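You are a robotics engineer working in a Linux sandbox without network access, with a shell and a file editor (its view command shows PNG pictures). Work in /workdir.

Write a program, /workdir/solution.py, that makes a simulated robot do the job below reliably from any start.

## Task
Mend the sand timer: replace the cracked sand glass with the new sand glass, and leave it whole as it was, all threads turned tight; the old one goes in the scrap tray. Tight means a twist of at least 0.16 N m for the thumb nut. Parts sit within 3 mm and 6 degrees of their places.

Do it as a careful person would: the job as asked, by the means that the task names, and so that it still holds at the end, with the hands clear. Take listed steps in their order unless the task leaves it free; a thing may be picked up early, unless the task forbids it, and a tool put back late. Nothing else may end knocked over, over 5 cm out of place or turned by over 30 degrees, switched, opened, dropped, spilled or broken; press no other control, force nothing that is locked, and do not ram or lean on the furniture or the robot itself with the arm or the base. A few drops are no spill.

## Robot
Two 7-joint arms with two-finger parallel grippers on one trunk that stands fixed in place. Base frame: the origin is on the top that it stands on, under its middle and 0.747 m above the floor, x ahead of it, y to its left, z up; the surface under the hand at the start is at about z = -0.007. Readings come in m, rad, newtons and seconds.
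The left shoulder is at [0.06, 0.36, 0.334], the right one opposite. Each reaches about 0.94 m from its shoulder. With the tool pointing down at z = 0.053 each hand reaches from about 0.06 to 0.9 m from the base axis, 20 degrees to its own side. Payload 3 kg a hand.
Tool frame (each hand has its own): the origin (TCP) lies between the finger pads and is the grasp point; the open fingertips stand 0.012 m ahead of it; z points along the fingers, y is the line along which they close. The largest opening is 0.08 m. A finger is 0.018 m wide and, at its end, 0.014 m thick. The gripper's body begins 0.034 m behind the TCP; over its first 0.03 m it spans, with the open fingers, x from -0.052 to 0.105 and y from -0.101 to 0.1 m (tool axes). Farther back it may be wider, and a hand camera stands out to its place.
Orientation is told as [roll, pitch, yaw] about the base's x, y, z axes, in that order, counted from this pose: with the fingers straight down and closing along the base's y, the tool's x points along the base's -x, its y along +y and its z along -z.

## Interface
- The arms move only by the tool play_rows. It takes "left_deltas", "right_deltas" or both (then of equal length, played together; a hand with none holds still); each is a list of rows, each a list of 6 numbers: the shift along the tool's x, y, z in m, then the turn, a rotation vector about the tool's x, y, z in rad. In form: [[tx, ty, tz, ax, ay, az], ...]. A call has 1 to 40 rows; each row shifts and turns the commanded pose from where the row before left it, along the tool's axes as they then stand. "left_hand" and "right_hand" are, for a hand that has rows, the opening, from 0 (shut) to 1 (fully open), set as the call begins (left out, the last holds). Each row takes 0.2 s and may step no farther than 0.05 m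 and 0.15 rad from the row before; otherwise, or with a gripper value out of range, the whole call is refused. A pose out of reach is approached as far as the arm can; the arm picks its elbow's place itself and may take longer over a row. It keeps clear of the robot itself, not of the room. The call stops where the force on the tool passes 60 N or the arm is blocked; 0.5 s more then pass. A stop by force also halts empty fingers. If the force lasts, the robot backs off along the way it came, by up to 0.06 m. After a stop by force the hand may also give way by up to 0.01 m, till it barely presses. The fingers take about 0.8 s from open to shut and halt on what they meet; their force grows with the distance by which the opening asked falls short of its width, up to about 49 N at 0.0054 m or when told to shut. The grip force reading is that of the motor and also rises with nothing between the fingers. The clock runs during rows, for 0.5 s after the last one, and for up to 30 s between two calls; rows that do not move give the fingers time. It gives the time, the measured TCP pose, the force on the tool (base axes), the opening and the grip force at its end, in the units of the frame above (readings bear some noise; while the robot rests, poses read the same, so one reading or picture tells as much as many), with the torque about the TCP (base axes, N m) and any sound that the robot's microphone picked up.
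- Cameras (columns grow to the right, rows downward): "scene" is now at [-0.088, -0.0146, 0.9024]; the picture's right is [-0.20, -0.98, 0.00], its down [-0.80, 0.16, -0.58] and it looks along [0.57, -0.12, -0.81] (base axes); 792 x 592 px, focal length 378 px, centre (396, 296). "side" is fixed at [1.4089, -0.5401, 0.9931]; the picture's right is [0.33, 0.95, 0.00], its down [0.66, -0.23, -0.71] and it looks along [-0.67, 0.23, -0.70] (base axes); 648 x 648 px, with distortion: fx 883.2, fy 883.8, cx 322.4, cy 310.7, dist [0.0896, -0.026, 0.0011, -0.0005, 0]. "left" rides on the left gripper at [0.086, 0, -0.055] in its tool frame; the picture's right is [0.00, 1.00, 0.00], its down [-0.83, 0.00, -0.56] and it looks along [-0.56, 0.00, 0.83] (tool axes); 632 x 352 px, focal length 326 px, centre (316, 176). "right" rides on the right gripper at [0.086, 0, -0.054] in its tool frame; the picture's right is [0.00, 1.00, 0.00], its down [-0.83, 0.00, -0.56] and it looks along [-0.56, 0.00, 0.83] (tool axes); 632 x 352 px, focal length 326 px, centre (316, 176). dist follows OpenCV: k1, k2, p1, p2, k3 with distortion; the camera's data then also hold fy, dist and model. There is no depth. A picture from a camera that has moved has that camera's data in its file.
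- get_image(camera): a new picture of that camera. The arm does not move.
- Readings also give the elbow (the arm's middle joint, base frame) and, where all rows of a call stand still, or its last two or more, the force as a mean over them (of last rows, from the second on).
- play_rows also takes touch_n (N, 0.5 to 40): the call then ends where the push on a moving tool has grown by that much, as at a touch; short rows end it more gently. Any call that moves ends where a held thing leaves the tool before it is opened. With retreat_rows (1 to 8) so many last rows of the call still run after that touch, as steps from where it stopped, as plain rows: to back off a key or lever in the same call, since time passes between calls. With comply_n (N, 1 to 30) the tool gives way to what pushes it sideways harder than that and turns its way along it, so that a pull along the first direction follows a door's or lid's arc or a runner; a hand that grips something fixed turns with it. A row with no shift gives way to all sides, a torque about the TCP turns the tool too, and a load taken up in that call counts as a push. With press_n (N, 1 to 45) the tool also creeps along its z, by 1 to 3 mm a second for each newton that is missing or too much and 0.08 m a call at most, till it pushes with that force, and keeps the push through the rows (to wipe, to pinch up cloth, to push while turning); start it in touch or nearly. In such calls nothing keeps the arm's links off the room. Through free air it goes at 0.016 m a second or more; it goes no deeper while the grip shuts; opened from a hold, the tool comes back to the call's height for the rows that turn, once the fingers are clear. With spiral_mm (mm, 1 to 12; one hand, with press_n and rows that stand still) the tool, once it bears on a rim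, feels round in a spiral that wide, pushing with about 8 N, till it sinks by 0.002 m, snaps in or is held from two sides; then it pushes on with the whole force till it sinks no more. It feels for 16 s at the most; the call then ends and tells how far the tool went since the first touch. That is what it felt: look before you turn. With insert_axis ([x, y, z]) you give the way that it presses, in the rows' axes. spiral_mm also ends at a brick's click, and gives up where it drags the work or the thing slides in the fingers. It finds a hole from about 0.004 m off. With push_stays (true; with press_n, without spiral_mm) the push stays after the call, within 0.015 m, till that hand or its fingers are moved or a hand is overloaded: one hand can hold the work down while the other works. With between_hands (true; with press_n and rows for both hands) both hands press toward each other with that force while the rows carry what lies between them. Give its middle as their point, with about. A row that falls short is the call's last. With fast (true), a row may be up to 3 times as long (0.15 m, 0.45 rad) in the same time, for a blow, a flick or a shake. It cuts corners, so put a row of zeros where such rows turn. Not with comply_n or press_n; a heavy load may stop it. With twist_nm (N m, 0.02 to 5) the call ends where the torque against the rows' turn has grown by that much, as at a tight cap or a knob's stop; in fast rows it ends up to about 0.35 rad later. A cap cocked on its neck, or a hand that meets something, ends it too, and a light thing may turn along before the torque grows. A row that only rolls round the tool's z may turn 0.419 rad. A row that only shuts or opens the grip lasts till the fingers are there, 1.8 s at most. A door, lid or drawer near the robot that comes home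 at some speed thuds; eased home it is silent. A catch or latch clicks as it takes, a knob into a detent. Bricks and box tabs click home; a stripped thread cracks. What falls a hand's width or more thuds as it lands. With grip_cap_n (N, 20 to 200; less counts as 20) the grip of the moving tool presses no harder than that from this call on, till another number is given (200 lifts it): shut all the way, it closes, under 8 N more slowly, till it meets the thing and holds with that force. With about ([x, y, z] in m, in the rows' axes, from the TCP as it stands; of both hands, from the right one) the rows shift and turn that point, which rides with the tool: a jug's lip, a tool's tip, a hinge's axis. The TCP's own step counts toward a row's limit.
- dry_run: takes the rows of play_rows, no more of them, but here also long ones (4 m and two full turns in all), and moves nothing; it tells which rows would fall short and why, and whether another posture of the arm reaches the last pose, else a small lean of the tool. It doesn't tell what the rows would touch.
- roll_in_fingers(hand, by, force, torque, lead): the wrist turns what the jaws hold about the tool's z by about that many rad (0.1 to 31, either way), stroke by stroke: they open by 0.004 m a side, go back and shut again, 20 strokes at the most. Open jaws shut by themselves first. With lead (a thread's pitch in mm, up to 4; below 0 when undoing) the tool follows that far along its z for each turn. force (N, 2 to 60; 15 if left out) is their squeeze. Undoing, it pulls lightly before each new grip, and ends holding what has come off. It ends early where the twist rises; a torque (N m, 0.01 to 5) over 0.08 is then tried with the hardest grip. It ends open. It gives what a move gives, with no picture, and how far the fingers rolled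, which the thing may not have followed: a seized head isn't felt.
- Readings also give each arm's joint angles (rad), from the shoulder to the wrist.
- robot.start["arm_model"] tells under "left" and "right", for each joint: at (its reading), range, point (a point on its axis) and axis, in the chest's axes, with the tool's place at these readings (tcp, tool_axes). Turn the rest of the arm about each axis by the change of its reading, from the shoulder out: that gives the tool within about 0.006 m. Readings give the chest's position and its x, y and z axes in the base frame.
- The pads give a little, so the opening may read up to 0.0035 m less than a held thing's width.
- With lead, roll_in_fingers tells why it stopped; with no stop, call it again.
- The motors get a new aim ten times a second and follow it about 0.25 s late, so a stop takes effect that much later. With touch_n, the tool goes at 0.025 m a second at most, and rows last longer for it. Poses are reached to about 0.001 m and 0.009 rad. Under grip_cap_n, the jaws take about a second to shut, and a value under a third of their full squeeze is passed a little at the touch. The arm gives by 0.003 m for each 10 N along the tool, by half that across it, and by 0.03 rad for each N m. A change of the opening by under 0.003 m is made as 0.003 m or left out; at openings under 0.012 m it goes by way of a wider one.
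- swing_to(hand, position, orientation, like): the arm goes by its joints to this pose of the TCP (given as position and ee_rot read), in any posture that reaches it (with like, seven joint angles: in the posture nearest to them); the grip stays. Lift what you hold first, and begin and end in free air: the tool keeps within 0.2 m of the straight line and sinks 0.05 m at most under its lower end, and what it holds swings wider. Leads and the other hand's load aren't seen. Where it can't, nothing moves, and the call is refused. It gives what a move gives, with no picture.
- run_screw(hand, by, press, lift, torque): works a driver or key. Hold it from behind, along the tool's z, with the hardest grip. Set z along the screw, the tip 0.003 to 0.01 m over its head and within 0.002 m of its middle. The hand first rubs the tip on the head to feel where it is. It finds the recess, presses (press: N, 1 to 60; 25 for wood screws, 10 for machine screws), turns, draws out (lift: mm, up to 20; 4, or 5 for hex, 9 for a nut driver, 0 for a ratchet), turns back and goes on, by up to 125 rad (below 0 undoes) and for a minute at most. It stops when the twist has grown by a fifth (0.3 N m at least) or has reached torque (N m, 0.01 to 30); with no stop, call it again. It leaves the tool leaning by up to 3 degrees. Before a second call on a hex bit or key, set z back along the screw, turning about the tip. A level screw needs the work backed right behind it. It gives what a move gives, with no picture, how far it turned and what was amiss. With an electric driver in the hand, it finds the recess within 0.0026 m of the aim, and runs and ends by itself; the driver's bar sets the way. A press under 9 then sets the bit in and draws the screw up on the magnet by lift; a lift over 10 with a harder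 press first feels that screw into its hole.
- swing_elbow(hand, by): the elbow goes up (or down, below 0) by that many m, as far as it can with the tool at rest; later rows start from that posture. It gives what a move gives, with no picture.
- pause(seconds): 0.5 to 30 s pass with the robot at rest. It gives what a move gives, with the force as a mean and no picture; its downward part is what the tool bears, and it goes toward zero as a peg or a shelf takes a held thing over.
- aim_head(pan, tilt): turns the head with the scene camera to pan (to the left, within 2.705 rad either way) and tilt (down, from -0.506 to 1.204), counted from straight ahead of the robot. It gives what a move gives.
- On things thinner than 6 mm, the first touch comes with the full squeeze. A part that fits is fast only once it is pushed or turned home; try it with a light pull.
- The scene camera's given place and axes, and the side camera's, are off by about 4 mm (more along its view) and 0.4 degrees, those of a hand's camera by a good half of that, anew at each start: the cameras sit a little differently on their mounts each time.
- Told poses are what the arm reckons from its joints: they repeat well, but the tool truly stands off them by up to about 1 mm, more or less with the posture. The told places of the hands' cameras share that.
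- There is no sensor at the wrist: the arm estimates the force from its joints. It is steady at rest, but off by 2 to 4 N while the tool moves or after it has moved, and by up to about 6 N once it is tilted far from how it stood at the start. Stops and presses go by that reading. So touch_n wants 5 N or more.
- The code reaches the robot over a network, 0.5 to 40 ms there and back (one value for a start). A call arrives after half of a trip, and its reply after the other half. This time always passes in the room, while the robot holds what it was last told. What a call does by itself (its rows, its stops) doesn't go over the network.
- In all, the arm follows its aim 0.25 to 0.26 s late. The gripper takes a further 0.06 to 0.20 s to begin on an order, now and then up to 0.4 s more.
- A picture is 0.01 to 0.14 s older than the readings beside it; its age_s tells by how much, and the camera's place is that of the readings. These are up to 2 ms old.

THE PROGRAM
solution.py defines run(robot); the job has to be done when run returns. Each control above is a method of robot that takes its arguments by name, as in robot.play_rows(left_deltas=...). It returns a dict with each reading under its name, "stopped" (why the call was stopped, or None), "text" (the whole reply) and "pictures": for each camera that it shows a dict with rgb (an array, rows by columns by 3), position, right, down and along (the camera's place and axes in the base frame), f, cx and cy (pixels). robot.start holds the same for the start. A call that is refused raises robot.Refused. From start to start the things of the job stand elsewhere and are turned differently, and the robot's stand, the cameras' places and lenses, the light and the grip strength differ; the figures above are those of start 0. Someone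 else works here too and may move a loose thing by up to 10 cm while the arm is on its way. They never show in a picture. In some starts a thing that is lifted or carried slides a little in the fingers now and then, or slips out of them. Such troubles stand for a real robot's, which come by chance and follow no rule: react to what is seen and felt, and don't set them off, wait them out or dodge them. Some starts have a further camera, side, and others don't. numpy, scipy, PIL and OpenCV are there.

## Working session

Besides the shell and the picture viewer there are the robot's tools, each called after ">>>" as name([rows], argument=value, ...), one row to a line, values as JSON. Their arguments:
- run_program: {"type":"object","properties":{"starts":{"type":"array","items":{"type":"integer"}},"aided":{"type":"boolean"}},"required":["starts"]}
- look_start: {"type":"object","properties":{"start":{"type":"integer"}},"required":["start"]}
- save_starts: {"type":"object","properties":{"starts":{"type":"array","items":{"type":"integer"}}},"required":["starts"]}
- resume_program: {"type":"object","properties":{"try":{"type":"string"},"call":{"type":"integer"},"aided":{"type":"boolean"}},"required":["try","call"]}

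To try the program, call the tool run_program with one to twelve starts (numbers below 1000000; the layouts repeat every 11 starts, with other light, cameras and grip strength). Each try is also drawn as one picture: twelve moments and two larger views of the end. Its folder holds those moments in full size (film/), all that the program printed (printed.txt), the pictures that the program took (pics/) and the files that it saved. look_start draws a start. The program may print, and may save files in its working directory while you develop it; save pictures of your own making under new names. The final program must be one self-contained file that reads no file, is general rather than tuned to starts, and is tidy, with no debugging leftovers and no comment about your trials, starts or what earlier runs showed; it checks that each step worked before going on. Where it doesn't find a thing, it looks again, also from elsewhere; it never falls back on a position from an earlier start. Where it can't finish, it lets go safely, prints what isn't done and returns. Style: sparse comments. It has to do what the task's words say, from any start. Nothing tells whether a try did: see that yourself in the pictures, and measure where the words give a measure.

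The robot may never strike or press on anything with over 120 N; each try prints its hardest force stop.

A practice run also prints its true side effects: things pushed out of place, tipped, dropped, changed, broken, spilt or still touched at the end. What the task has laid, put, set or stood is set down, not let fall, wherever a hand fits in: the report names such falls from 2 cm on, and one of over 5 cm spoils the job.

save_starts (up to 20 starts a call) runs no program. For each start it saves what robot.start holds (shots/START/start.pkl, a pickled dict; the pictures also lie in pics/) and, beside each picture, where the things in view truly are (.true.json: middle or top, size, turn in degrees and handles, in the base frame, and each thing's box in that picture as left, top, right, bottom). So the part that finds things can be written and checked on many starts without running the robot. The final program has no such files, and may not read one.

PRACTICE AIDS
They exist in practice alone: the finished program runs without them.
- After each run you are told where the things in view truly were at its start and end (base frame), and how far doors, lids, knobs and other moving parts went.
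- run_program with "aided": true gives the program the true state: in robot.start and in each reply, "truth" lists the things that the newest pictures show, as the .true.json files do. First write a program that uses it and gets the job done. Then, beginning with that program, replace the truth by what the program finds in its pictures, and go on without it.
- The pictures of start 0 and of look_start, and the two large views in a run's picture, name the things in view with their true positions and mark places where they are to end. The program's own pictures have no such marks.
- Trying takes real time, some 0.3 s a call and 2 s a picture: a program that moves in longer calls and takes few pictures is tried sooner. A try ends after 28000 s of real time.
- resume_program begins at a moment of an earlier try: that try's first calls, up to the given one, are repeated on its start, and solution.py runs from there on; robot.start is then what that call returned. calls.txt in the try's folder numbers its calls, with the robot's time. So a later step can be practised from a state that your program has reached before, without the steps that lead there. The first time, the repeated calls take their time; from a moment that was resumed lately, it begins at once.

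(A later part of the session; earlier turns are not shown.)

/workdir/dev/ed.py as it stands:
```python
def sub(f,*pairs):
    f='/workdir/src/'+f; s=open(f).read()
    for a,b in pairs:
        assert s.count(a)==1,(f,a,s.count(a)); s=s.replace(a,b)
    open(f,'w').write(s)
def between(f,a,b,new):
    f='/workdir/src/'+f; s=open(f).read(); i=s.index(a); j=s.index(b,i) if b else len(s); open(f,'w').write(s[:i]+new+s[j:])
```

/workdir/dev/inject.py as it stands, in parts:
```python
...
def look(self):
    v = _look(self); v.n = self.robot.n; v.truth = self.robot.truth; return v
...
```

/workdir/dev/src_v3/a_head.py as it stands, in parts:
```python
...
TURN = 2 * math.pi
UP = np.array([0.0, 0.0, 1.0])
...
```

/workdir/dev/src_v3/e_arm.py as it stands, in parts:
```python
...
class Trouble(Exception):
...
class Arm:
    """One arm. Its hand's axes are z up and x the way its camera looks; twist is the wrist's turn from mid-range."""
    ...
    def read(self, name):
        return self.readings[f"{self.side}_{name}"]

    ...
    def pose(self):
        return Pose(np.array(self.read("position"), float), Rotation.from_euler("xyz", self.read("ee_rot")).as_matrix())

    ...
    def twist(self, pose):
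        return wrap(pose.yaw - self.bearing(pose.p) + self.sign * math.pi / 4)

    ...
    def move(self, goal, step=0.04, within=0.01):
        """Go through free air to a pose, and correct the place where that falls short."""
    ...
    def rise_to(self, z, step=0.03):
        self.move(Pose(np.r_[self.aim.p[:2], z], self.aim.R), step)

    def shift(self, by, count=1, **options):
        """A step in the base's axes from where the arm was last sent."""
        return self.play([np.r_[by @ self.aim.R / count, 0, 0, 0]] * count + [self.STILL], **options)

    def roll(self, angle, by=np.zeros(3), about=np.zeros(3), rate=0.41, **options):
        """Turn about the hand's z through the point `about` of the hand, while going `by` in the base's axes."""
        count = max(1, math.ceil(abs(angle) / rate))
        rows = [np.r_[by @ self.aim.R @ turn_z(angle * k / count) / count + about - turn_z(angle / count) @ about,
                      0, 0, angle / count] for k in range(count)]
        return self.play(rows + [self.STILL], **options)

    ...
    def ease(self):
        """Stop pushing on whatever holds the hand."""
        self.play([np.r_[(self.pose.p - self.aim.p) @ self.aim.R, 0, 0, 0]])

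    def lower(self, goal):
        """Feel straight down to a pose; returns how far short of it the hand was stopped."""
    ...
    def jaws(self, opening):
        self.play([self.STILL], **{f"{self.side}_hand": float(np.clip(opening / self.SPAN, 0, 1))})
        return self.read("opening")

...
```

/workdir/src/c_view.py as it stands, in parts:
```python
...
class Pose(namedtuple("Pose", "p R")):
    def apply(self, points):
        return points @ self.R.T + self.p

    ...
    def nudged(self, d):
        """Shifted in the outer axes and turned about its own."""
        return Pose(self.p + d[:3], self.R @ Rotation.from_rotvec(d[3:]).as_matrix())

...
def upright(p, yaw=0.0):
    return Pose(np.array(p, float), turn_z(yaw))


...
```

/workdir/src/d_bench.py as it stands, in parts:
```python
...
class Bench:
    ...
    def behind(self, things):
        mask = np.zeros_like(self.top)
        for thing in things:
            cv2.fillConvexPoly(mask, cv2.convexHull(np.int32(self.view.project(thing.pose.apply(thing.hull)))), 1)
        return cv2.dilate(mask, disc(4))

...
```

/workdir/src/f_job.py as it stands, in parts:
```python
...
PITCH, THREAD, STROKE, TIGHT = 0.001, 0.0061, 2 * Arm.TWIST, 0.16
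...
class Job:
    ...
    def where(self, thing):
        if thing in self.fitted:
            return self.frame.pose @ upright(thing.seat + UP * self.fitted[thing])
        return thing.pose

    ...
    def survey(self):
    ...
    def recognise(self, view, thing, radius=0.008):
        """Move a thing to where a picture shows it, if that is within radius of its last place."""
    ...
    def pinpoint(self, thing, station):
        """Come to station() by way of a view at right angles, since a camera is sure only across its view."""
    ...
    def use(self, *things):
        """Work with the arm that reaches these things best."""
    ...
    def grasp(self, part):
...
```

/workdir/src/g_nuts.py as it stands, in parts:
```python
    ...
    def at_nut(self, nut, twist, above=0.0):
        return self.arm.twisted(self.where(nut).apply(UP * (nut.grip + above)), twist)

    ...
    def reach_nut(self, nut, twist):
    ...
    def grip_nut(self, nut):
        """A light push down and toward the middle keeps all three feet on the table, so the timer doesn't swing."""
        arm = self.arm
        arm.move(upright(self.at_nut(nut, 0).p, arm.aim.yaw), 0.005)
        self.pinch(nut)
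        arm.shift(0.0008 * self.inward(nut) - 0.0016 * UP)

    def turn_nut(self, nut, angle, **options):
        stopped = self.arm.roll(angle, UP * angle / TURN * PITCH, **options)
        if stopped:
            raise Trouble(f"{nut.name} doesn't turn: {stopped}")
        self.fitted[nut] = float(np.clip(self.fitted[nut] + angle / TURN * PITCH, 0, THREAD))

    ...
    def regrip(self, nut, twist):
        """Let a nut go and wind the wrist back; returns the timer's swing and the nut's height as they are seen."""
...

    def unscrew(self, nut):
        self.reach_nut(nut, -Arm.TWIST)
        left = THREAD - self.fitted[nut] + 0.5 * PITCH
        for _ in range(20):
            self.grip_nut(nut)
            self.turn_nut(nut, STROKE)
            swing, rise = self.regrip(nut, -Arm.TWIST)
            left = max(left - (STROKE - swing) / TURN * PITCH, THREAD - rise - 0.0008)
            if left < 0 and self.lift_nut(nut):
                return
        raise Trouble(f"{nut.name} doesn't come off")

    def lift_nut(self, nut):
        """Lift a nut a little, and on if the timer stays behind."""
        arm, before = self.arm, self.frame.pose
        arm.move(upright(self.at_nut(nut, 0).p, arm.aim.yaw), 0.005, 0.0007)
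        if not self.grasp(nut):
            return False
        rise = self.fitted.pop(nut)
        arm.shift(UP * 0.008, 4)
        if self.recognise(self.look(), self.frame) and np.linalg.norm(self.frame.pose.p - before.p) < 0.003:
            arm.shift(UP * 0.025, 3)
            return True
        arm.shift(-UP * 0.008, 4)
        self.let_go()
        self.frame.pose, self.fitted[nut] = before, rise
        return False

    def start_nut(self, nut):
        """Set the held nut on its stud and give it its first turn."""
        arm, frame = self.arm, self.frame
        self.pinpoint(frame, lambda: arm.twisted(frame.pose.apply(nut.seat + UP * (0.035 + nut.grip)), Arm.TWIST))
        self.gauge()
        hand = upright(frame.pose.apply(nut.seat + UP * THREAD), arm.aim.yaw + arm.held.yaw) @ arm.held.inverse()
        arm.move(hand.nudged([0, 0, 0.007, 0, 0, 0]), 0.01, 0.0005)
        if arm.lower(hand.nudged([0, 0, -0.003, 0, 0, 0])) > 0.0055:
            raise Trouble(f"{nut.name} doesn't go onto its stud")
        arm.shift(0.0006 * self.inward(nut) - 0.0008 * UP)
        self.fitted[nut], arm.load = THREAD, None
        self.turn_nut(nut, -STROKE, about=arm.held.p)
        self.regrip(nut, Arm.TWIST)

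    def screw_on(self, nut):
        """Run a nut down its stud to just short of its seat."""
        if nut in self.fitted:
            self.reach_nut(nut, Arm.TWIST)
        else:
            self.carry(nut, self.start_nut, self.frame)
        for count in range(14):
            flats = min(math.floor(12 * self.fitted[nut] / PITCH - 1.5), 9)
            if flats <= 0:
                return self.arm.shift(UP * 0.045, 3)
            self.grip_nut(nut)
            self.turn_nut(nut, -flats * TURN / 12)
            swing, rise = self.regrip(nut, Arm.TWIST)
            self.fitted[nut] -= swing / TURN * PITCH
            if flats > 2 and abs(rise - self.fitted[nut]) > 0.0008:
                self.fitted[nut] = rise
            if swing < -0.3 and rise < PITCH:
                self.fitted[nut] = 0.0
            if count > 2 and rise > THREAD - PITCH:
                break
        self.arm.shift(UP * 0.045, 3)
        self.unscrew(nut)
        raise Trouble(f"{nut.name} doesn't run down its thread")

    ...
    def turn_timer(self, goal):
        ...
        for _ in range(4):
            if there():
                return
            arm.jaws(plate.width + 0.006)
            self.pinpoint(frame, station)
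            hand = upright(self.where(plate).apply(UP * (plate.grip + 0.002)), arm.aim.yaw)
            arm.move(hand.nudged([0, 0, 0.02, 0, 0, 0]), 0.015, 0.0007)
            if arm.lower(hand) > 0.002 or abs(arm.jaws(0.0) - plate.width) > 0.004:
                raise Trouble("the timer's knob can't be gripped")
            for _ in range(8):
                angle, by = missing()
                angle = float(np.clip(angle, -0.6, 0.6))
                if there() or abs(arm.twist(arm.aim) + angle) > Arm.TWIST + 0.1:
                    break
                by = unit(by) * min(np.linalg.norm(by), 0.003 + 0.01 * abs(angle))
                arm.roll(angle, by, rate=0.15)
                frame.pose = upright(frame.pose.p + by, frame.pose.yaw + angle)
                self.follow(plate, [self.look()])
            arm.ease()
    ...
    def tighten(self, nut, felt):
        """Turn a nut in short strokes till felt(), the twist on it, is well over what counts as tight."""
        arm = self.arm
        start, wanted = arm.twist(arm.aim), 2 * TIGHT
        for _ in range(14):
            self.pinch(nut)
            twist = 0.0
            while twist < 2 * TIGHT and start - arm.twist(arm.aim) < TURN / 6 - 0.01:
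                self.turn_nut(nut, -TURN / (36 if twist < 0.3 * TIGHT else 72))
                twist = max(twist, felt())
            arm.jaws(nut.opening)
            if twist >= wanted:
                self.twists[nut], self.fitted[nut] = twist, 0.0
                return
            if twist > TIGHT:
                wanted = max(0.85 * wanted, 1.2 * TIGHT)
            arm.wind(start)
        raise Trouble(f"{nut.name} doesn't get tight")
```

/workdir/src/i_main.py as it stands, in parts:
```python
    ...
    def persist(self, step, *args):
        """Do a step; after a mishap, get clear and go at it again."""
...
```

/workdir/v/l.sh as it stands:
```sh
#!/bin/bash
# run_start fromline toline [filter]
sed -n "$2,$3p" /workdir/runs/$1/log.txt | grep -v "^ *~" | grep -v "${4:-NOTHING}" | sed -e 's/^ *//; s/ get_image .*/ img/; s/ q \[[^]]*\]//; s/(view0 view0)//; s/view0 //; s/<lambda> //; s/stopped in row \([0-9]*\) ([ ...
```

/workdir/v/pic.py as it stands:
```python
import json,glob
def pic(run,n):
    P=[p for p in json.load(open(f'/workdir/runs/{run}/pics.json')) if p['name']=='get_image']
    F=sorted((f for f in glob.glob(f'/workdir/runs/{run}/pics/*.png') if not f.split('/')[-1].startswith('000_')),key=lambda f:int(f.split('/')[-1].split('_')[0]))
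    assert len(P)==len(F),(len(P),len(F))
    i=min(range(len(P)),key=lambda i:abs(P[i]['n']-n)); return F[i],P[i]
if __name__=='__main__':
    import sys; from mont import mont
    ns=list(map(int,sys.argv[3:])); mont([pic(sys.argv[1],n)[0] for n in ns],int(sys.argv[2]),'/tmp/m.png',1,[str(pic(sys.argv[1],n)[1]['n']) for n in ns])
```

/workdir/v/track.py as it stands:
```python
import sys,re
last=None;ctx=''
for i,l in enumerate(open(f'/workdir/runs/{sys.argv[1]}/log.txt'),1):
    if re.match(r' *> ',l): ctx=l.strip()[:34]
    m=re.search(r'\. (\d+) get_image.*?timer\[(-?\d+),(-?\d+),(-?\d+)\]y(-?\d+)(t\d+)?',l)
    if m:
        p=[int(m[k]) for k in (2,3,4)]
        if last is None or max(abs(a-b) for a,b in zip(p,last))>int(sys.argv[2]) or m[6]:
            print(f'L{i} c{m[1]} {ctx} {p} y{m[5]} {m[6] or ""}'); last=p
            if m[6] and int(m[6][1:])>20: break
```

```bash
cd /workdir; W=150 v/l.sh 025_start12 596 632 | sed 's/ H \[[^]]*\]//'; echo; W=150 v/l.sh 025_start15 262 298 | sed 's/ H \[[^]]*\]//'; sed -n 262,298p runs/025_start15/log.txt | grep -oE "[0-9]+ get_image.{40}"
```

```text
281 [484.1,-215.7,235.4] [0.0,-0.2,18.6] F [-0.3,-0.3,0.0] Tz0.20 o29.3 g0
282 [484.0,-216.0,225.0] [0.0,-0.2,18.7] F [-2.7,0.6,0.0] Tz0.08 o29.3 g0
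. 283 img
= recognise view283 timer -> True s0.76 [441.1,-201.5,-2.6]y-18.5
284 [484.0,-216.1,224.8] [0.2,-0.2,-71.2] F [-1.9,0.0,0.0] Tz0.20 o29.3 g0
285 [484.0,-216.1,226.0] [0.2,-0.2,-71.1] F [-1.7,0.6,-1.2] Tz0.14 o29.3 g0
. 286 img
= pinpoint timer -> (view283 view286) [441.2,-201.4,-2.6]y-18.7 ERR[0.2,-0.4,-0.3]y0.3 t0
= nut_rise n1 (view283 view286) -> 0.005873 
287 [483.9,-216.0,200.2] [0.2,-0.2,-71.1] F [-1.4,-0.8,-0.6] Tz0.13 o29.3 g0
288 [484.1,-216.1,180.4] [0.2,-0.2,-71.1] F [-1.2,0.0,2.2] Tz0.08 o29.3 g0
= lower [483.8,-215.8,180.5]y-71.2 -> -0.0001 
289 [484.1,-216.1,180.3] [0.2,-0.2,-71.1] F [-1.4,0.0,2.1] Tz0.07 o29.3 g0
290 _hand=0 [483.9,-216.2,180.3] [0.2,-0.2,-71.1] F [-1.9,-0.9,2.1] Tz0.08 o22.6 g52
291 [483.9,-216.2,180.3] [0.3,-0.2,-71.1] F [0.1,-1.8,6.1] Tz0.09 o22.3 g52
292 [483.9,-215.3,180.3] [0.0,0.0,-161.4] F [-0.3,0.6,3.6] Tz-0.04 o22.3 g52
293 [483.9,-215.3,180.3] [0.0,0.0,-161.3] F [-0.5,0.5,3.6] Tz-0.02 o22.3 g52
294 _hand=0.3625 [484.2,-215.4,179.3] [0.0,-0.1,-161.3] F [-1.8,1.4,0.4] Tz-0.07 o29.3 g0
. 295 img
= offset view295 n1 [484.2,-215.4,164.5]y0.0 -> [-0.5,-0.5,0.0] 
296 [484.1,-215.8,180.8] [-0.1,-0.3,-71.3] F [-1.5,0.6,0.9] Tz-0.02 o29.3 g0
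. 297 img
= follow n1 (view295 view297) -> -1.623 s0.71 rise 6.10 nut [484.5,-215.0,164.5]y-111.6 ERR[0.0,-0.2,-0.3]y0.4 t0
= nut_rise n1 (view295 view297) -> 0.006004 

130 [358.1,54.9,220.4] [0.1,0.3,48.8] F [-0.8,0.4,-0.2] Tz0.03 o31.7 g0
131 [358.1,54.9,220.5] [0.0,0.3,48.7] F [-0.8,0.4,-0.2] Tz0.02 o31.7 g0
. 132 img
= recognise view132 timer -> True s0.65 [358.9,55.5,-2.1]y19.5
133 [358.6,55.3,220.1] [0.1,0.0,-40.6] F [-0.7,-2.3,1.5] Tz0.14 o31.7 g0
. 134 img
= pinpoint timer station -> (view132 view134) [358.9,55.5,-2.1]y19.5 ERR[-0.1,-0.5,0.2]y0.5 t0
135 [358.8,55.4,194.5] [0.1,0.0,-40.5] F [0.5,-1.7,0.4] Tz0.23 o31.7 g0
136 [358.9,55.3,175.0] [0.1,0.0,-40.5] F [-1.3,-0.4,0.7] Tz0.09 o31.7 g0
= lower [358.9,55.5,174.6]y-40.5 -> 0.0004 
137 _hand=0 [358.9,55.4,175.0] [0.1,-0.1,-40.5] F [-1.9,-1.3,1.5] Tz0.07 o24.6 g37
138 [359.4,55.2,174.9] [0.0,-0.2,-75.0] F [-1.2,-1.0,0.8] Tz0.19 o24.6 g37
. 139 img
= follow top plate (view139) -> 0.007633 s0.65 rise 0.00 nut [359.6,55.4,148.9]y-14.4 ERR[0.6,-0.6,0.2]y0.6 t0
140 [359.3,54.4,174.6] [0.1,-0.1,-109.1] F [-0.2,0.9,0.5] Tz0.15 o24.6 g37
. 141 img
= follow top plate (view141) -> 0.01238 s0.67 rise 0.00 nut [359.7,54.6,148.9]y-48.1 ERR[-0.3,-0.4,0.2]y-0.1 t0
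142 [359.7,55.5,174.4] [0.2,0.1,-143.4] F [-0.8,1.2,1.7] Tz0.14 o24.6 g37
. 143 img
= follow top plate (view143) -> 0.008244 s0.66 rise 0.00 nut [360.3,55.7,148.9]y-82.0 ERR[0.3,-0.3,0.2]y-0.0 t0
144 [358.6,54.4,173.4] [-0.1,0.1,-163.0] F [1.0,-0.9,-1.8] Tz0.07 o24.6 g37
. 145 img
146 [358.8,54.5,173.9] [0.1,-0.1,-162.9] F [1.1,-1.0,1.2] Tz0.12 o24.4 g37
147 _hand=0.3925 [359.0,54.5,172.7] [0.1,-0.1,-162.9] F [-0.8,-1.5,1.9] Tz0.10 o31.5 g0
132 get_image left timer[359,56,83]y49 new s[420,228,
134 get_image left timer[359,56,83]y49 new s[420,228,
139 get_image left timer[359,56,83]y15 new s[420,228,
141 get_image left timer[360,55,83]y-18 new s[420,228
143 get_image left timer[360,56,83]y-52 new s[420,228
145 get_image left timer[402,63,87]y-82t29 new s[420,
```

```bash
cd /workdir; grep -E "^ *\. 14[0-7] " runs/025_start15/log.txt | cut -c1-330; cd v; python pic.py 025_start15 2 141 143 145 153
```

```text
  . 140 t247 l 5 [-0.6,-0.1,0.0] 0.60 > p [359.3,54.4,174.6] [0.1,-0.1,-109.1] F [-0.2,0.9,0.5] Tz0.15 H [-1.1,2.0,0.0] q [0.83,-0.08,-0.03] o24.6 g37
  . 141 get_image left timer[360,55,83]y-18 new s[420,228,64]y56 top p[360,55,161]y-18 thumb[374,98,169]y100 thumb[315,46,168]y-18 thumb[389,22,169]y101 crack[360,56,86]y-18
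  . 142 t249 l 5 [0.2,-0.2,-0.0] 0.60 > p [359.7,55.5,174.4] [0.2,0.1,-143.4] F [-0.8,1.2,1.7] Tz0.14 H [-1.0,1.9,-0.1] q [0.84,-0.08,-0.05] o24.6 g37
  . 143 get_image left timer[360,56,83]y-52 new s[420,228,64]y56 top p[360,56,161]y-52 thumb[396,84,169]y66 thumb[319,73,168]y-52 thumb[366,12,169]y67 crack[361,56,86]y-52
  . 144 t251 l 4 [-1.0,0.3,0.0] 0.34 > p [358.6,54.4,173.4] [-0.1,0.1,-163.0] F [1.0,-0.9,-1.8] Tz0.07 H [-0.8,1.9,0.2] q [0.86,-0.07,-0.06] o24.6 g37
  . 145 get_image left timer[402,63,87]y-82t29 new s[420,228,64]y56 top p[365,56,156]y-82t29 thumb[400,62,184]y72t29 thumb[336,93,151]y-81t29 thumb[347,15,151]y67t29 crack[399,63,89]y-78t30
. 146 t254 l 1 [0.1,-0.6,1.3] 0.00 > p [358.8,54.5,173.9] [0.1,-0.1,-162.9] F [1.1,-1.0,1.2] Tz0.12 H [-0.8,1.7,0.0] q [0.86,-0.07,-0.06] o24.4 g37
. 147 t255 l 1 [0.0,0.0,0.0] 0.00 _hand=0.3925 > p [359.0,54.5,172.7] [0.1,-0.1,-162.9] F [-0.8,-1.5,1.9] Tz0.10 H [-0.7,1.8,0.2] q [0.86,-0.07,-0.06] o31.5 g0
```

View /tmp/m.png

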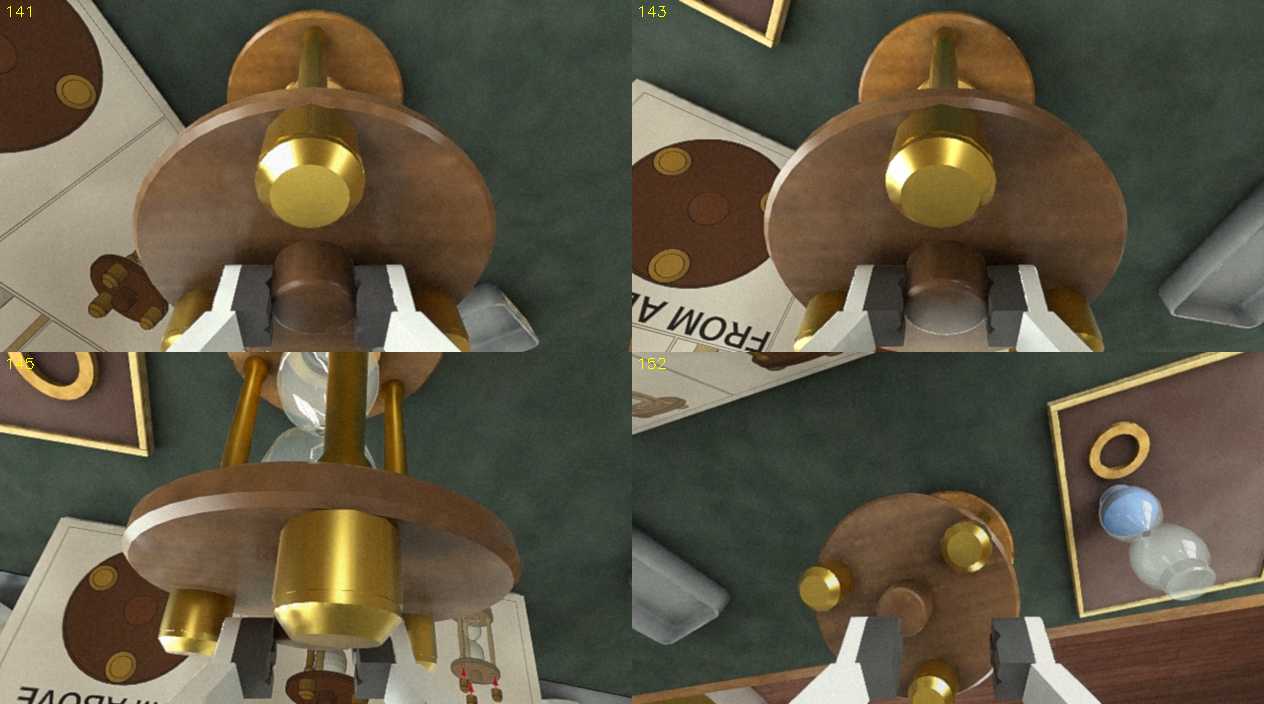

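```bash
cd /workdir; python v/track.py 025_start20 12 | tail -5; n=$(grep -n "> unscrew thumb nut 1" runs/025_start7/log.txt | sed -n 2p | cut -d: -f1); W=130 v/l.sh 025_start7 $((n+14)) $((n+75)) | sed 's/ H \[[^]]*\]//; s/ Tz[-0-9.]*//'; for s in 17 15 20 0 2 7 5 3 21 12; do echo -n "$s: "; awk '/> loosen/{f=1;printf "| "} /> steadied|> take/{f=0} f' runs/025_start$s/log.txt | grep -E " -1.05 > " | sed -E 's/.* H (\[[^]]*\]).*/\1/' | tr '\n' ' '; echo; done
```

```text
L729 c353 > unscrew thumb nut 1 [526, -69, 76] y-160 
L1065 c507 > unscrew thumb nut 2 [579, -83, 76] y115 
L1311 c622 > unscrew thumb nut 3 [566, -86, 76] y125 
L1401 c663 > unscrew thumb nut 3 [625, -65, 76] y34 
L1415 c669 > unscrew thumb nut 3 [687, -57, -548] y50 t53
= pinpoint timer -> (view308 view311) [504.0,143.3,-5.0]y-99.7 ERR[0.0,0.3,-0.7]y0.3 t0
= nut_rise n1 (view308 view311) -> 0.00591 
312 [496.3,98.9,198.5] [0.1,0.1,149.5] F [0.6,-1.8,-0.8] o28.6 g0
313 [495.7,98.8,179.1] [0.1,0.1,149.5] F [0.0,-2.0,-0.2] o28.6 g0
= lower [496.4,99.0,178.5]y149.1 -> 0.0006 
314 [496.8,99.0,179.2] [0.1,0.1,149.5] F [0.5,-1.8,-0.4] o28.6 g0
315 _hand=0 [496.8,98.8,179.2] [0.1,0.1,149.5] F [0.5,-2.4,-0.5] o22.0 g64
316 [496.8,98.8,179.2] [0.1,0.1,149.5] F [-0.6,-3.7,3.5] o22.0 g64
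317 [496.7,99.4,179.2] [0.1,0.1,59.7] F [-0.9,-1.1,3.5] o22.0 g64
318 [496.7,99.4,179.2] [0.1,0.1,59.7] F [-0.7,-1.0,3.4] o22.0 g64
319 _hand=0.3625 [496.9,99.3,178.2] [0.1,0.1,59.2] F [0.8,-0.5,-0.6] o29.0 g0
. 320 img
= offset view320 n1 [496.9,99.3,162.1]y0.0 -> [0.5,0.0,0.0] 
321 [496.8,99.6,178.4] [-0.1,0.2,149.0] F [0.5,-1.3,-0.9] o29.0 g0
. 322 img
= follow n1 (view320 view322) -> -1.597 s0.58 rise 6.10 nut [497.0,99.8,162.1]y168.7 ERR[0.2,1.0,-0.7]y0.7 t0
= nut_rise n1 (view320 view322) -> 0.006142 
323 [496.8,99.5,178.4] [-0.1,0.2,149.2] F [0.3,-1.3,-1.2] o29.0 g0
324 _hand=0 [497.5,99.7,178.9] [-0.1,0.2,149.2] F [1.0,0.6,-0.6] o22.9 g64
= grasp n1 -> True 
325 [496.8,99.8,186.9] [-0.1,0.2,149.2] F [1.9,-0.6,-1.0] o22.9 g64
. 326 img
= recognise view326 timer -> True s0.80 [538.1,92.1,-5.0]y168.8
327 [497.4,99.3,183.0] [0.0,0.2,149.2] F [-1.8,1.7,7.8] o22.9 g64
> let_go
328 _hand=0.3625 [497.3,99.3,182.9] [0.0,0.2,149.2] F [0.0,0.0,-0.1] o28.8 g0
329 [497.2,99.4,178.3] [0.0,0.2,149.2] F [1.6,-1.8,-0.8] o28.8 g0
330 [497.0,99.7,190.8] [-0.1,0.2,149.2] F [1.1,-0.7,-1.7] o28.8 g0
. 331 img
= offset view331 n1 [497.0,99.5,166.2]y168.7t0.2 (0 0.012) -> [2.5,-1.5,12.0] 
332 [497.1,99.4,178.8] [0.0,0.2,149.2] F [0.6,-1.5,-0.1] o28.8 g0
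333 _hand=0.275 [497.1,99.4,178.8] [0.0,0.2,149.2] F [0.5,-1.6,-0.1] o21.8 g0
334 _hand=0.3625 [497.2,99.4,178.7] [0.0,0.2,149.2] F [0.6,-1.6,-0.2] o28.8 g0
335 [496.9,99.4,177.9] [0.0,0.2,149.2] F [1.3,-1.4,-0.3] o28.8 g0
336 [497.0,99.9,190.5] [0.0,0.2,149.2] F [-0.1,-1.1,0.0] o28.8 g0
. 337 img
= offset view337 n1 [497.0,99.5,166.2]y168.7t0.2 (0 0.012) -> [2.5,-1.5,12.0] 
338 [497.2,99.3,178.6] [0.0,0.2,149.2] F [0.9,-0.7,0.2] o28.8 g0
339 _hand=0.275 [497.2,99.3,178.5] [0.0,0.2,149.2] F [0.9,-0.8,0.3] o21.8 g0
17: [1.1,-0.1,0.9] [1.3,-0.2,0.8] [0.6,-1.0,0.0] [0.7,-1.1,0.0] [0.2,-0.1,0.4] [0.1,-0.1,0.2] 
15: [0.8,1.2,-0.6] [0.5,0.6,-0.6] [0.6,2.6,-0.8] [0.4,2.4,-0.6] 
20: [-2.6,2.0,-0.9] [-1.9,1.8,-0.7] [-1.7,0.4,-1.3] [-1.8,0.5,-1.3] [-2.4,0.9,-1.3] [-2.0,0.8,-1.1] 
0: [-1.8,2.3,-0.3] [-1.7,2.3,-0.6] [1.1,1.4,-0.2] [1.1,1.4,-0.2] [0.5,0.3,-0.3] [0.5,0.4,-0.3] 
2: [0.9,0.0,-2.7] [0.9,-0.1,-2.8] [1.1,-0.5,-0.5] [1.0,-0.4,-0.6] [-0.5,-0.9,-1.1] [-0.4,-0.9,-1.1] 
7: [-1.4,-0.9,-4.0] [-1.5,-1.0,-3.9] [0.7,-1.1,-2.8] [0.2,-1.4,-2.8] [0.6,-0.5,-0.9] [0.2,-0.6,-0.7] 
5: [-0.8,2.5,0.8] [-0.6,2.5,0.8] [0.0,1.8,1.3] [0.0,1.8,1.3] [-1.0,3.0,1.9] [-0.9,2.9,1.8] 
3: [-2.6,-1.5,1.3] [-2.7,-1.7,1.4] [-2.7,-0.4,0.7] [-2.9,-0.5,0.4] [-2.7,-1.3,0.1] [-2.6,-1.3,0.1] 
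21: [-0.7,-0.8,0.4] [-0.7,-0.9,0.3] [-0.6,-1.3,-0.3] [-0.6,-1.3,-0.3] [-0.9,-2.1,0.6] [-0.9,-2.1,0.7] 
12: [0.5,0.7,-0.2] [0.5,0.7,-0.3] [0.5,1.1,-0.3] [0.6,1.1,-0.3] [1.4,0.4,-0.3] [1.4,0.3,-0.5] 
```

```bash
cd /workdir; python - <<'E'
exec(open('dev/ed.py').read())
between('g_nuts.py','    def unscrew(','    def start_nut(','''    def unscrew(self, nut):
        """Run a nut up its stud and lift it off. Strokes are short until the timer is seen not to swing along."""
        self.reach_nut(nut, -Arm.TWIST)
        if self.fitted[nut] > THREAD - 0.0008 and self.lift_nut(nut):
            return
        left, angle, swung = THREAD - self.fitted[nut] + 0.5 * PITCH, TURN / 12, 0.0
        for _ in range(24):
            self.grip_nut(nut)
            self.turn_nut(nut, angle)
            swing, rise = self.regrip(nut, -Arm.TWIST)
            left = max(left - (angle - swing) / TURN * PITCH, THREAD - rise - 0.0008)
            if left < 0 and self.lift_nut(nut):
                return
            angle, swung = (STROKE, swung) if abs(swing) < 0.15 else (TURN / 12, swung + abs(swing))
            if swung > 0.9:
                break
        raise Trouble(f"{nut.name} doesn't come off")

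    def lift_nut(self, nut):
        """Lift a nut a little, and on if the timer stays behind."""
        arm, frame = self.arm, self.frame
        arm.move(upright(self.at_nut(nut, 0).p, arm.aim.yaw), 0.005, 0.0007)
        if not self.grasp(nut):
            return False
        rise = self.fitted.pop(nut)
        self.recognise(self.look(), frame)
        rest = frame.pose
        for _ in range(2):
            before = frame.pose
            arm.shift(UP * 0.005, 3)
            if self.recognise(self.look(), frame) and np.linalg.norm(frame.pose.p - before.p) < 0.0013:
                arm.shift(UP * 0.028, 4)
                return True
        arm.shift(-UP * 0.01, 5)
        frame.pose, self.fitted[nut], arm.load = rest, rise, None
        self.regrip(nut, -Arm.TWIST)
        return False

''')
sub('g_nuts.py',('''            if flats > 2 and abs(rise - self.fitted[nut]) > 0.0008:
                self.fitted[nut] = rise
''','''            self.fitted[nut] = float(np.clip(self.fitted[nut], rise - 0.0007, rise + 0.0007))
'''),('''                raise Trouble("the timer's knob can't be gripped")
''','''                raise Trouble("the timer's knob can't be gripped")
            arm.shift(-0.002 * UP)
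'''),('for _ in range(14):\n            self.pinch','for _ in range(20):\n            self.pinch'))
E
cat > dev/m_knob.py <<'E'
def main(job):
    frame = job.frame
    job.survey(); job.persist(job.use, frame, job.tray)
    job.home, first = frame.pose, job.arm
    for nut in job.nuts: job.persist(job.steadied, nut, job.loosen, 1)
    job.persist(job.switch_to, first); job.use(frame)
    arm, nut = job.arm, job.nuts[0]
    def T():
        arm.look(); t = [t for t in job.robot.truth if t['name'] == 'timer frame']
        return t[0] if t else dict(tilt=99, centre=0, yaw=0)
    job.reach_nut(nut, -Arm.TWIST); print('lift while on:', job.lift_nut(nut), T()['tilt']); arm.shift(UP * 0.045, 3)
    job.unscrew(nut)
    for k in range(2):
        arm.load = None; arm.jaws(0.03); arm.shift(UP * 0.02, 2); job.fitted[nut] = THREAD
        n = job.robot.n; job.unscrew(nut); print('retake', job.robot.n - n, end='; ')
    job.start_nut(nut); arm.shift(UP * 0.045, 3)
    plate = job.plate
    for mode in 'BA':
        def station():
            poses = [job.where(plate) @ upright(UP * (plate.grip + 0.048), k * TURN / 6) for k in range(6)]
            return min(poses, key=lambda pose: abs(arm.twist(pose) + 0.6))
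        for k in range(36):
            if k % 6 == 0:
                arm.jaws(plate.width + 0.006); arm.shift(UP * 0.03, 2)
                job.pinpoint(frame, station)
                hand = upright(job.where(plate).apply(UP * (plate.grip + 0.002)), arm.aim.yaw)
                arm.move(hand.nudged([0, 0, 0.02, 0, 0, 0]), 0.015, 0.0007); arm.lower(hand)
            arm.jaws(0)
            if mode == 'B': arm.shift(-0.002 * UP)
            for j in range(3):
                arm.roll(0.5 * (-1) ** k, rate=0.15); time.sleep(0.8)
            arm.ease(); arm.jaws(plate.width + 0.006); arm.rise_to(hand.p[2])
            t = T()
            if t['tilt'] > 2: print(mode, k, 'TILT', t); return
        print(mode, 'ok', t['centre'], end='; ')
E
./mk.sh dev/tail.py dev/inject.py dev/m_knob.py
```

```text
1564 solution.py
```

>>> run_program(starts=[15,20,2,7,19,21], aided=true)

```text
start 15: the program ran to its end; ended at 378 s after 221 calls; force stops 1, the hardest at 586 N; side effects: none; picture: runs/026_start15/film.png
truly, at the start (base frame, m): timer frame middle [0.36, 0.054, 0.083], turned 123.0 degrees; new sand glass middle [0.42, 0.228, 0.064], turned 56.0 degrees; top plate middle [0.36, 0.054, 0.161], turned 123.0 degrees; thumb nut middle [0.322, 0.03, 0.168], turned 123.0 degrees; thumb nut middle [0.4, 0.034, 0.168], turned 123.0 degrees; thumb nut middle [0.357, 0.099, 0.168], turned 123.0 degrees; cracked sand glass middle [0.36, 0.054, 0.086], turned 123.0 degrees; scrap tray top [0.413, -0.284, 0.002], turned 112.0 degrees; spares board middle [0.439, 0.283, 0.005], turned 97.0 degrees; scrap tray middle [0.413, -0.284, 0.013], turned 112.0 degrees
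truly, at the end (base frame, m): timer frame middle [0.39, -0.02, 0.083], turned -13.0 degrees; new sand glass middle [0.42, 0.228, 0.064], turned 56.0 degrees; top plate middle [0.391, -0.021, 0.161], turned -12.0 degrees; thumb nut middle [0.4, 0.024, 0.169], turned 154.0 degrees; thumb nut middle [0.347, -0.033, 0.169], turned 95.0 degrees; thumb nut middle [0.423, -0.05, 0.169], turned 65.0 degrees; cracked sand glass middle [0.39, -0.019, 0.086], turned -14.0 degrees; scrap tray top [0.413, -0.284, 0.002], turned 112.0 degrees; timer leaflet middle [0.164, 0.021, 0.131], turned 95.0 degrees; scrap tray middle [0.413, -0.284, 0.013], turned 112.0 degrees; spares board middle [0.439, 0.283, 0.005], turned 97.0 degrees
lift while on: True 11
FAILED 221 377.6 Trouble("thumb nut 1 isn't seen on its stud") ~^^^^^^^^^^^^^^^

start 20: the program ran to its end; ended at 313 s after 207 calls; force stops 0; side effects: none; picture: runs/026_start20/film.png
truly, at the start (base frame, m): timer frame middle [0.448, -0.053, 0.076], turned 48.0 degrees; new sand glass middle [0.372, 0.283, 0.057], turned 81.0 degrees; top plate middle [0.448, -0.053, 0.154], turned 48.0 degrees; thumb nut middle [0.415, -0.023, 0.161], turned 48.0 degrees; thumb nut middle [0.439, -0.097, 0.161], turned 48.0 degrees; thumb nut middle [0.491, -0.039, 0.161], turned 48.0 degrees; cracked sand glass middle [0.448, -0.053, 0.079], turned 48.0 degrees; scrap tray top [0.516, -0.245, -0.005], turned 63.0 degrees; scrap tray middle [0.516, -0.245, 0.006], turned 63.0 degrees; timer leaflet middle [0.211, -0.028, 0.123], turned 93.0 degrees
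truly, at the end (base frame, m): timer frame middle [0.479, -0.058, 0.076], turned 16.0 degrees; new sand glass middle [0.372, 0.283, 0.057], turned 81.0 degrees; top plate middle [0.479, -0.058, 0.154], turned 16.0 degrees; thumb nut middle [0.467, -0.014, 0.161], turned 143.0 degrees; thumb nut middle [0.448, -0.09, 0.161], turned 130.0 degrees; thumb nut middle [0.523, -0.069, 0.161], turned 147.0 degrees; cracked sand glass middle [0.48, -0.059, 0.079], turned 25.0 degrees; scrap tray top [0.516, -0.245, -0.005], turned 63.0 degrees; scrap tray middle [0.516, -0.245, 0.006], turned 63.0 degrees; timer leaflet middle [0.211, -0.028, 0.123], turned 93.0 degrees
FAILED 207 312.7 Dropped() ~~~~~^^^^^^^^^^^^^^^^^

start 2: the program ran to its end; ended at 411 s after 233 calls; force stops 0; side effects: none; picture: runs/026_start2/film.png
truly, at the start (base frame, m): timer frame middle [0.363, 0.07, 0.081], turned 110.0 degrees; new sand glass middle [0.436, 0.281, 0.062], turned -157.0 degrees; top plate middle [0.363, 0.07, 0.159], turned 110.0 degrees; thumb nut middle [0.321, 0.055, 0.166], turned 110.0 degrees; thumb nut middle [0.398, 0.041, 0.166], turned 110.0 degrees; thumb nut middle [0.371, 0.114, 0.166], turned 110.0 degrees; cracked sand glass middle [0.363, 0.07, 0.084], turned 110.0 degrees; scrap tray top [0.39, -0.261, 0.0], turned 54.0 degrees; scrap tray middle [0.39, -0.261, 0.011], turned 54.0 degrees; spares board middle [0.472, 0.321, 0.003], turned 75.0 degrees
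truly, at the end (base frame, m): timer frame middle [0.34, 0.044, 0.085], turned -13.0 degrees; new sand glass middle [0.436, 0.281, 0.062], turned -157.0 degrees; top plate middle [0.313, 0.073, 0.153], turned -13.0 degrees; thumb nut middle [0.326, 0.115, 0.149], turned 100.0 degrees; thumb nut middle [0.27, 0.062, 0.149], turned 100.0 degrees; thumb nut middle [0.339, 0.046, 0.181], turned 45.0 degrees; cracked sand glass middle [0.337, 0.046, 0.086], turned -7.0 degrees; scrap tray top [0.39, -0.261, 0.0], turned 54.0 degrees; polishing cloth middle [0.35, 0.616, 0.023], its own corners [[0.365, 0.6, -0.003], [0.334, 0.709, 0.004], [0.324, 0.558, 0.048], [0.322, 0.499, -0.003]], 19% lying open
lift while on: True 21
FAILED 233 411.3 Trouble("the timer isn't to be seen") ~^^^^^^^^^^^^^^^

start 7: the program ran to its end; ended at 337 s after 211 calls; force stops 0; side effects: none; picture: runs/026_start7/film.png
truly, at the start (base frame, m): timer frame middle [0.499, 0.13, 0.081], turned 133.0 degrees; new sand glass middle [0.411, 0.318, 0.061], turned -158.0 degrees; top plate middle [0.498, 0.13, 0.159], turned 133.0 degrees; thumb nut middle [0.466, 0.099, 0.166], turned 133.0 degrees; thumb nut middle [0.542, 0.117, 0.166], turned 133.0 degrees; thumb nut middle [0.488, 0.174, 0.166], turned 133.0 degrees; cracked sand glass middle [0.499, 0.13, 0.083], turned 133.0 degrees; scrap tray top [0.49, -0.223, -0.001], turned 104.0 degrees; spares board middle [0.439, 0.363, 0.002], turned 88.0 degrees; scrap tray middle [0.49, -0.223, 0.01], turned 104.0 degrees
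truly, at the end (base frame, m): timer frame middle [0.5, 0.121, 0.081], turned -76.0 degrees; new sand glass middle [0.411, 0.318, 0.061], turned -158.0 degrees; top plate middle [0.5, 0.122, 0.159], turned -76.0 degrees; thumb nut middle [0.544, 0.133, 0.166], turned 69.0 degrees; thumb nut middle [0.468, 0.154, 0.166], turned 32.0 degrees; thumb nut middle [0.488, 0.078, 0.166], turned 61.0 degrees; cracked sand glass middle [0.5, 0.122, 0.083], turned -75.0 degrees; scrap tray top [0.49, -0.223, -0.001], turned 104.0 degrees; timer leaflet middle [0.199, 0.019, 0.128], turned 77.0 degrees; spares board middle [0.439, 0.363, 0.002], turned 88.0 degrees; scrap tray middle [0.49, -0.223, 0.01], turned 104.0 degrees
lift while on: True 1
FAILED 211 337.1 Trouble("thumb nut 1 isn't seen on its stud") ~^^^^^^^^^^^^^^^

start 19: the program ran to its end; ended at 298 s after 199 calls; force stops 0; side effects: none; picture: runs/026_start19/film.png
truly, at the start (base frame, m): timer frame middle [0.498, -0.215, 0.075], turned 59.0 degrees; new sand glass middle [0.362, -0.012, 0.056], turned -26.0 degrees; top plate middle [0.498, -0.215, 0.154], turned 59.0 degrees; thumb nut middle [0.459, -0.192, 0.161], turned 59.0 degrees; thumb nut middle [0.497, -0.26, 0.161], turned 59.0 degrees; thumb nut middle [0.537, -0.193, 0.161], turned 59.0 degrees; cracked sand glass middle [0.498, -0.215, 0.078], turned 59.0 degrees; scrap tray top [0.661, -0.448, -0.006], turned 126.0 degrees; timer leaflet middle [0.249, -0.305, 0.123], turned 130.0 degrees
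truly, at the end (base frame, m): timer frame middle [0.51, -0.233, 0.075], turned -37.0 degrees; new sand glass middle [0.362, -0.012, 0.056], turned -26.0 degrees; top plate middle [0.51, -0.233, 0.154], turned -36.0 degrees; thumb nut middle [0.536, -0.197, 0.161], turned 82.0 degrees; thumb nut middle [0.465, -0.228, 0.161], turned 79.0 degrees; thumb nut middle [0.528, -0.274, 0.161], turned 153.0 degrees; cracked sand glass middle [0.51, -0.234, 0.078], turned -34.0 degrees; scrap tray top [0.661, -0.448, -0.006], turned 126.0 degrees; timer leaflet middle [0.249, -0.305, 0.123], turned 130.0 degrees; scrap tray middle [0.661, -0.448, 0.005], turned 126.0 degrees; spares board middle [0.33, 0.028, -0.003], turned 119.0 degrees
lift while on: True 20
FAILED 199 297.8 Trouble("thumb nut 1 isn't seen on its stud") ~^^^^^^^^^^^^^^^

start 21: the program ran to its end; ended at 342 s after 230 calls; force stops 0; side effects: none; picture: runs/026_start21/film.png
truly, at the start (base frame, m): timer frame middle [0.503, 0.062, 0.079], turned 133.0 degrees; new sand glass middle [0.433, 0.357, 0.06], turned 76.0 degrees; top plate middle [0.503, 0.062, 0.157], turned 133.0 degrees; thumb nut middle [0.47, 0.031, 0.164], turned 133.0 degrees; thumb nut middle [0.546, 0.049, 0.164], turned 133.0 degrees; thumb nut middle [0.493, 0.106, 0.164], turned 133.0 degrees; cracked sand glass middle [0.503, 0.062, 0.082], turned 133.0 degrees; scrap tray top [0.514, -0.151, -0.002], turned 130.0 degrees; scrap tray middle [0.514, -0.151, 0.009], turned 130.0 degrees; spares board middle [0.418, 0.416, 0.001], turned 95.0 degrees; timer leaflet middle [0.207, 0.016, 0.127], turned 95.0 degrees
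truly, at the end (base frame, m): timer frame middle [0.567, 0.043, 0.079], turned -21.0 degrees; new sand glass middle [0.433, 0.357, 0.06], turned 76.0 degrees; top plate middle [0.567, 0.043, 0.157], turned -21.0 degrees; thumb nut middle [0.583, 0.085, 0.165], turned 95.0 degrees; thumb nut middle [0.523, 0.036, 0.165], turned 94.0 degrees; thumb nut middle [0.596, 0.008, 0.165], turned 167.0 degrees; cracked sand glass middle [0.566, 0.043, 0.082], turned -20.0 degrees; scrap tray top [0.514, -0.151, -0.002], turned 130.0 degrees; scrap tray middle [0.514, -0.151, 0.009], turned 130.0 degrees; timer leaflet middle [0.207, 0.016, 0.127], turned 95.0 degrees; spares board middle [0.418, 0.416, 0.001], turned 95.0 degrees
lift while on: True 23
FAILED 230 342.1 Trouble("thumb nut 1 isn't seen on its stud") ~^^^^^^^^^^^^^^^
```

```bash
cd /workdir; for s in 15 20 2 7 19 21; do echo == $s; awk '/= grasp thumb/{f=1} f{print} /= lift_nut/{c=1} c&&/get_image/{exit}' runs/026_start$s/log.txt | grep -v "^ *~" | sed -E 's/ q \[[^]]*\]//; s/ H \[[^]]*\]//; s/get_image [a-z]+ (timer[^ ]*).*/img \1/; s/stopped in row/STOP/; s/^ *//' | cut -c1-140 | head -13; done; grep -n -B6 -A2 "58[0-9] N" runs/026_start15/log.txt | grep -v "~" | cut -c1-330 | head
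```

```text
== 15
= grasp thumb nut 1 -> True 
. 203 img timer[383,34,83]y-67
= recognise view203 timer -> True s0.73 [383.1,34.5,-2.2]y-96.9
. 204 t348 r 4 [0.0,-0.0,-5.0] 0.00 > p [377.1,-10.2,177.4] [-0.7,-0.4,-42.2] F [0.5,1.2,-10.2] Tz0.05 o22.7 g38
. 205 img timer[382,33,84]y-67t1
= recognise view205 timer -> True s0.68 [382.3,34.6,-2.2]y-97.2
. 206 t351 r 5 [0.0,-0.0,-28.0] 0.00 > p [377.3,-10.8,208.8] [0.0,-0.1,-42.2] F [0.8,1.6,-12.3] Tz-0.01 o22.7 g37
= lift_nut thumb nut 1 -> True 
. 207 img timer[371,18,109]y-36t11
== 20
= grasp thumb nut 1 -> True 
. 204 img timer[449,-52,76]y20
= recognise view204 timer -> True s0.79 [448.7,-51.8,-9.9]y-10.1
. 205 t310 r 4 [0.0,-0.0,-5.0] 0.00 > p [493.6,-59.5,170.2] [0.7,-0.2,-55.3] F [-0.4,-0.6,-6.7] Tz-0.10 o23.1 g61
. 206 img timer[452,-53,77]y20t2
= recognise view206 timer -> True s0.69 [449.3,-51.4,-9.9]y-10.2
. 207 t313 r 5 [0.0,-0.0,-28.0] 0.00 > p [492.9,-60.1,201.5] [0.4,0.1,-55.3] F [1.0,-0.4,-0.8] Tz0.05 o0.0 g47 STOP 5 (right hand): the held
Traceback (most recent call last):
File "solution.py", line 1480, in run
main(job)
File "solution.py", line 1540, in main
job.reach_nut(nut, -Arm.TWIST); print('lift while on:', job.lift_nut(nut), T()['tilt']); arm.shift(UP * 0.045, 3)
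File "solution.py", line 1443, in g
== 2
= grasp thumb nut 1 -> True 
. 209 img timer[363,70,81]y-69
= recognise view209 timer -> True s0.68 [362.9,70.8,-4.6]y-98.5
. 210 t352 r 4 [-0.0,-0.0,-5.0] 0.00 > p [355.9,25.6,174.6] [-0.7,-0.1,-37.4] F [0.2,0.2,-7.9] Tz0.11 o23.2 g49
. 211 img timer[363,68,82]y-69t1
= recognise view211 timer -> True s0.56 [362.5,69.8,-4.6]y-98.4
. 212 t354 r 5 [-0.0,-0.0,-28.0] 0.00 > p [355.8,26.2,206.4] [0.1,-0.1,-37.4] F [0.9,0.4,-10.5] Tz0.08 o23.1 g49
= lift_nut thumb nut 1 -> True 
. 213 img timer[351,37,104]y-18t21
== 7
= grasp thumb nut 1 -> True 
. 197 img timer[499,131,81]y-77
= recognise view197 timer -> True s0.73 [498.8,132.5,-5.0]y-106.7
. 198 t323 l 4 [-0.0,0.0,-5.0] 0.00 > p [485.4,89.2,176.5] [0.5,0.1,147.6] F [0.4,-1.2,-6.9] Tz-0.17 o22.9 g64
. 199 img timer[500,131,83]y-77
= recognise view199 timer -> True s0.74 [498.8,132.2,-5.0]y-107.9
. 200 t325 l 5 [-0.0,0.0,-28.0] 0.00 > p [485.6,88.8,206.5] [0.2,0.2,147.6] F [-0.4,-2.1,-6.6] Tz-0.04 o22.9 g64
= lift_nut thumb nut 1 -> True 
. 201 img timer[500,130,114]y-77t1
== 19
= grasp thumb nut 1 -> True 
. 187 img timer[498,-216,75]y14
= recognise view187 timer -> True s0.80 [498.0,-215.2,-10.2]y-15.8
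. 188 t281 r 4 [0.0,0.0,-5.0] 0.00 > p [540.6,-227.6,168.2] [0.2,-0.2,-74.4] F [-1.7,-0.1,-11.5] Tz-0.09 o22.8 g32
. 189 img timer[498,-216,75]y14
= recognise view189 timer -> True s0.75 [498.0,-215.0,-10.2]y-16.1
. 190 t284 r 5 [0.0,0.0,-28.0] 0.00 > p [541.3,-228.0,200.2] [-0.2,-0.2,-74.5] F [0.6,-0.4,-18.1] Tz-0.05 o22.4 g33
= lift_nut thumb nut 1 -> True 
. 191 img timer[545,-217,92]y-56t20
== 21
= grasp thumb nut 1 -> True 
. 206 img timer[503,62,79]y34
= recognise view206 timer -> True s0.70 [502.8,62.2,-6.3]y4.4
. 207 t306 r 4 [-0.0,0.0,-5.0] 0.00 > p [547.1,65.0,172.0] [0.1,0.1,-49.0] F [0.7,-0.6,-9.6] Tz0.15 o23.0 g46
. 208 img timer[503,62,79]y34
= recognise view208 timer -> True s0.70 [502.2,62.1,-6.3]y4.4
. 209 t309 r 5 [-0.0,0.0,-28.0] 0.00 > p [547.4,65.2,203.9] [-0.1,0.2,-48.9] F [1.6,-1.0,-13.0] Tz-0.06 o22.4 g46
= lift_nut thumb nut 1 -> True 
. 210 img timer[536,65,98]y-5t23
304-  . 150 get_image left timer[360,56,83]y-52 new s[420,228,64]y56 top p[360,56,161]y-52 thumb[396,83,169]y68 thumb[318,72,168]y-52 thumb[366,11,169]y67 crack[360,55,86]y-52
305-  = follow top plate (view150) -> 0.01182 s0.68 rise 0.00 nut [359.9,54.7,148.8]y-81.8 ERR[-0.1,-1.3,0.1]y0.2 t0
306-  . 151 t258 l 4 [0.0,-0.0,-0.0] 0.34 > p [359.9,54.2,174.3] [0.4,0.1,-163.7] F [0.7,1.1,5.6] Tz-0.05 H [-0.8,1.8,-1.5] q [0.89,-0.07,-0.10] o24.8 g37
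308-  . 152 get_image left timer[360,55,83]y-71 new s[420,228,64]y56 top p[360,55,161]y-71 thumb[403,69,169]y48 thumb[327,85,168]y-71 thumb[351,11,169]y48 crack[361,54,86]y-71
309-  = follow top plate (view152) -> 0.003195 s0.62 rise 0.00 nut [360.0,54.1,148.8]y-101.3 ERR[0.0,-0.9,0.1]y-0.3 t0
310:  . 153 t260 l 1 [-0.1,0.4,-2.3] 0.00 > p [369.9,36.0,191.4] [3.1,1.6,-164.3] F [1.7,-8.8,-5.1] Tz-0.01 H [-1.2,2.4,-1.3] q [0.89,-0.08,-0.09] o24.8 g37 stopped in row 1 (left hand): the force on the tool passed its limit at 586 N (the readings are from after the
312-  . 154 t261 l 1 [0.0,0.0,0.0] 0.00 _hand=0.3975 > p [370.6,35.7,193.0] [3.4,1.7,-164.3] F [0.8,-1.2,2.5] Tz-0.02 H [-1.1,2.3,-1.6] q [0.89,-0.09,-0.09] o31.3 g0
```

```bash
cd /workdir; sed -n 310p runs/026_start15/log.txt | cut -c150-600; sed -n 150,157p runs/026_start15/calls.txt | cut -c1-200; cat > solution.py <<'E'
import numpy as np
def run(robot):
    def show(tag,o):
        t=robot.get_image(camera='left')['truth']
        print(tag,o['time_s'],o['left_position'],o['left_ft_force'],o['stopped'],[(x['name'][:5],x['centre'],x['yaw'],x['tilt']) for x in t if x['name'] in('timer frame','top plate')])
    show('wait',robot.pause(seconds=15))
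    for k in range(6):
        o=robot.play_rows(left_deltas=[[0,0,-0.0005,0,0,0]]); show(k,o)
        if o['stopped']: print(o['text'][-900:]); break
E
```

```text
g37 stopped in row 1 (left hand): the force on the tool passed its limit at 586 N (the readings are from after the
150 255.8 s get_image
151 257.7 s play_rows
152 257.7 s get_image
153 259.6 s play_rows
154 261.4 s play_rows
155 262.8 s play_rows
156 264.0 s play_rows
157 265.0 s play_rows
```

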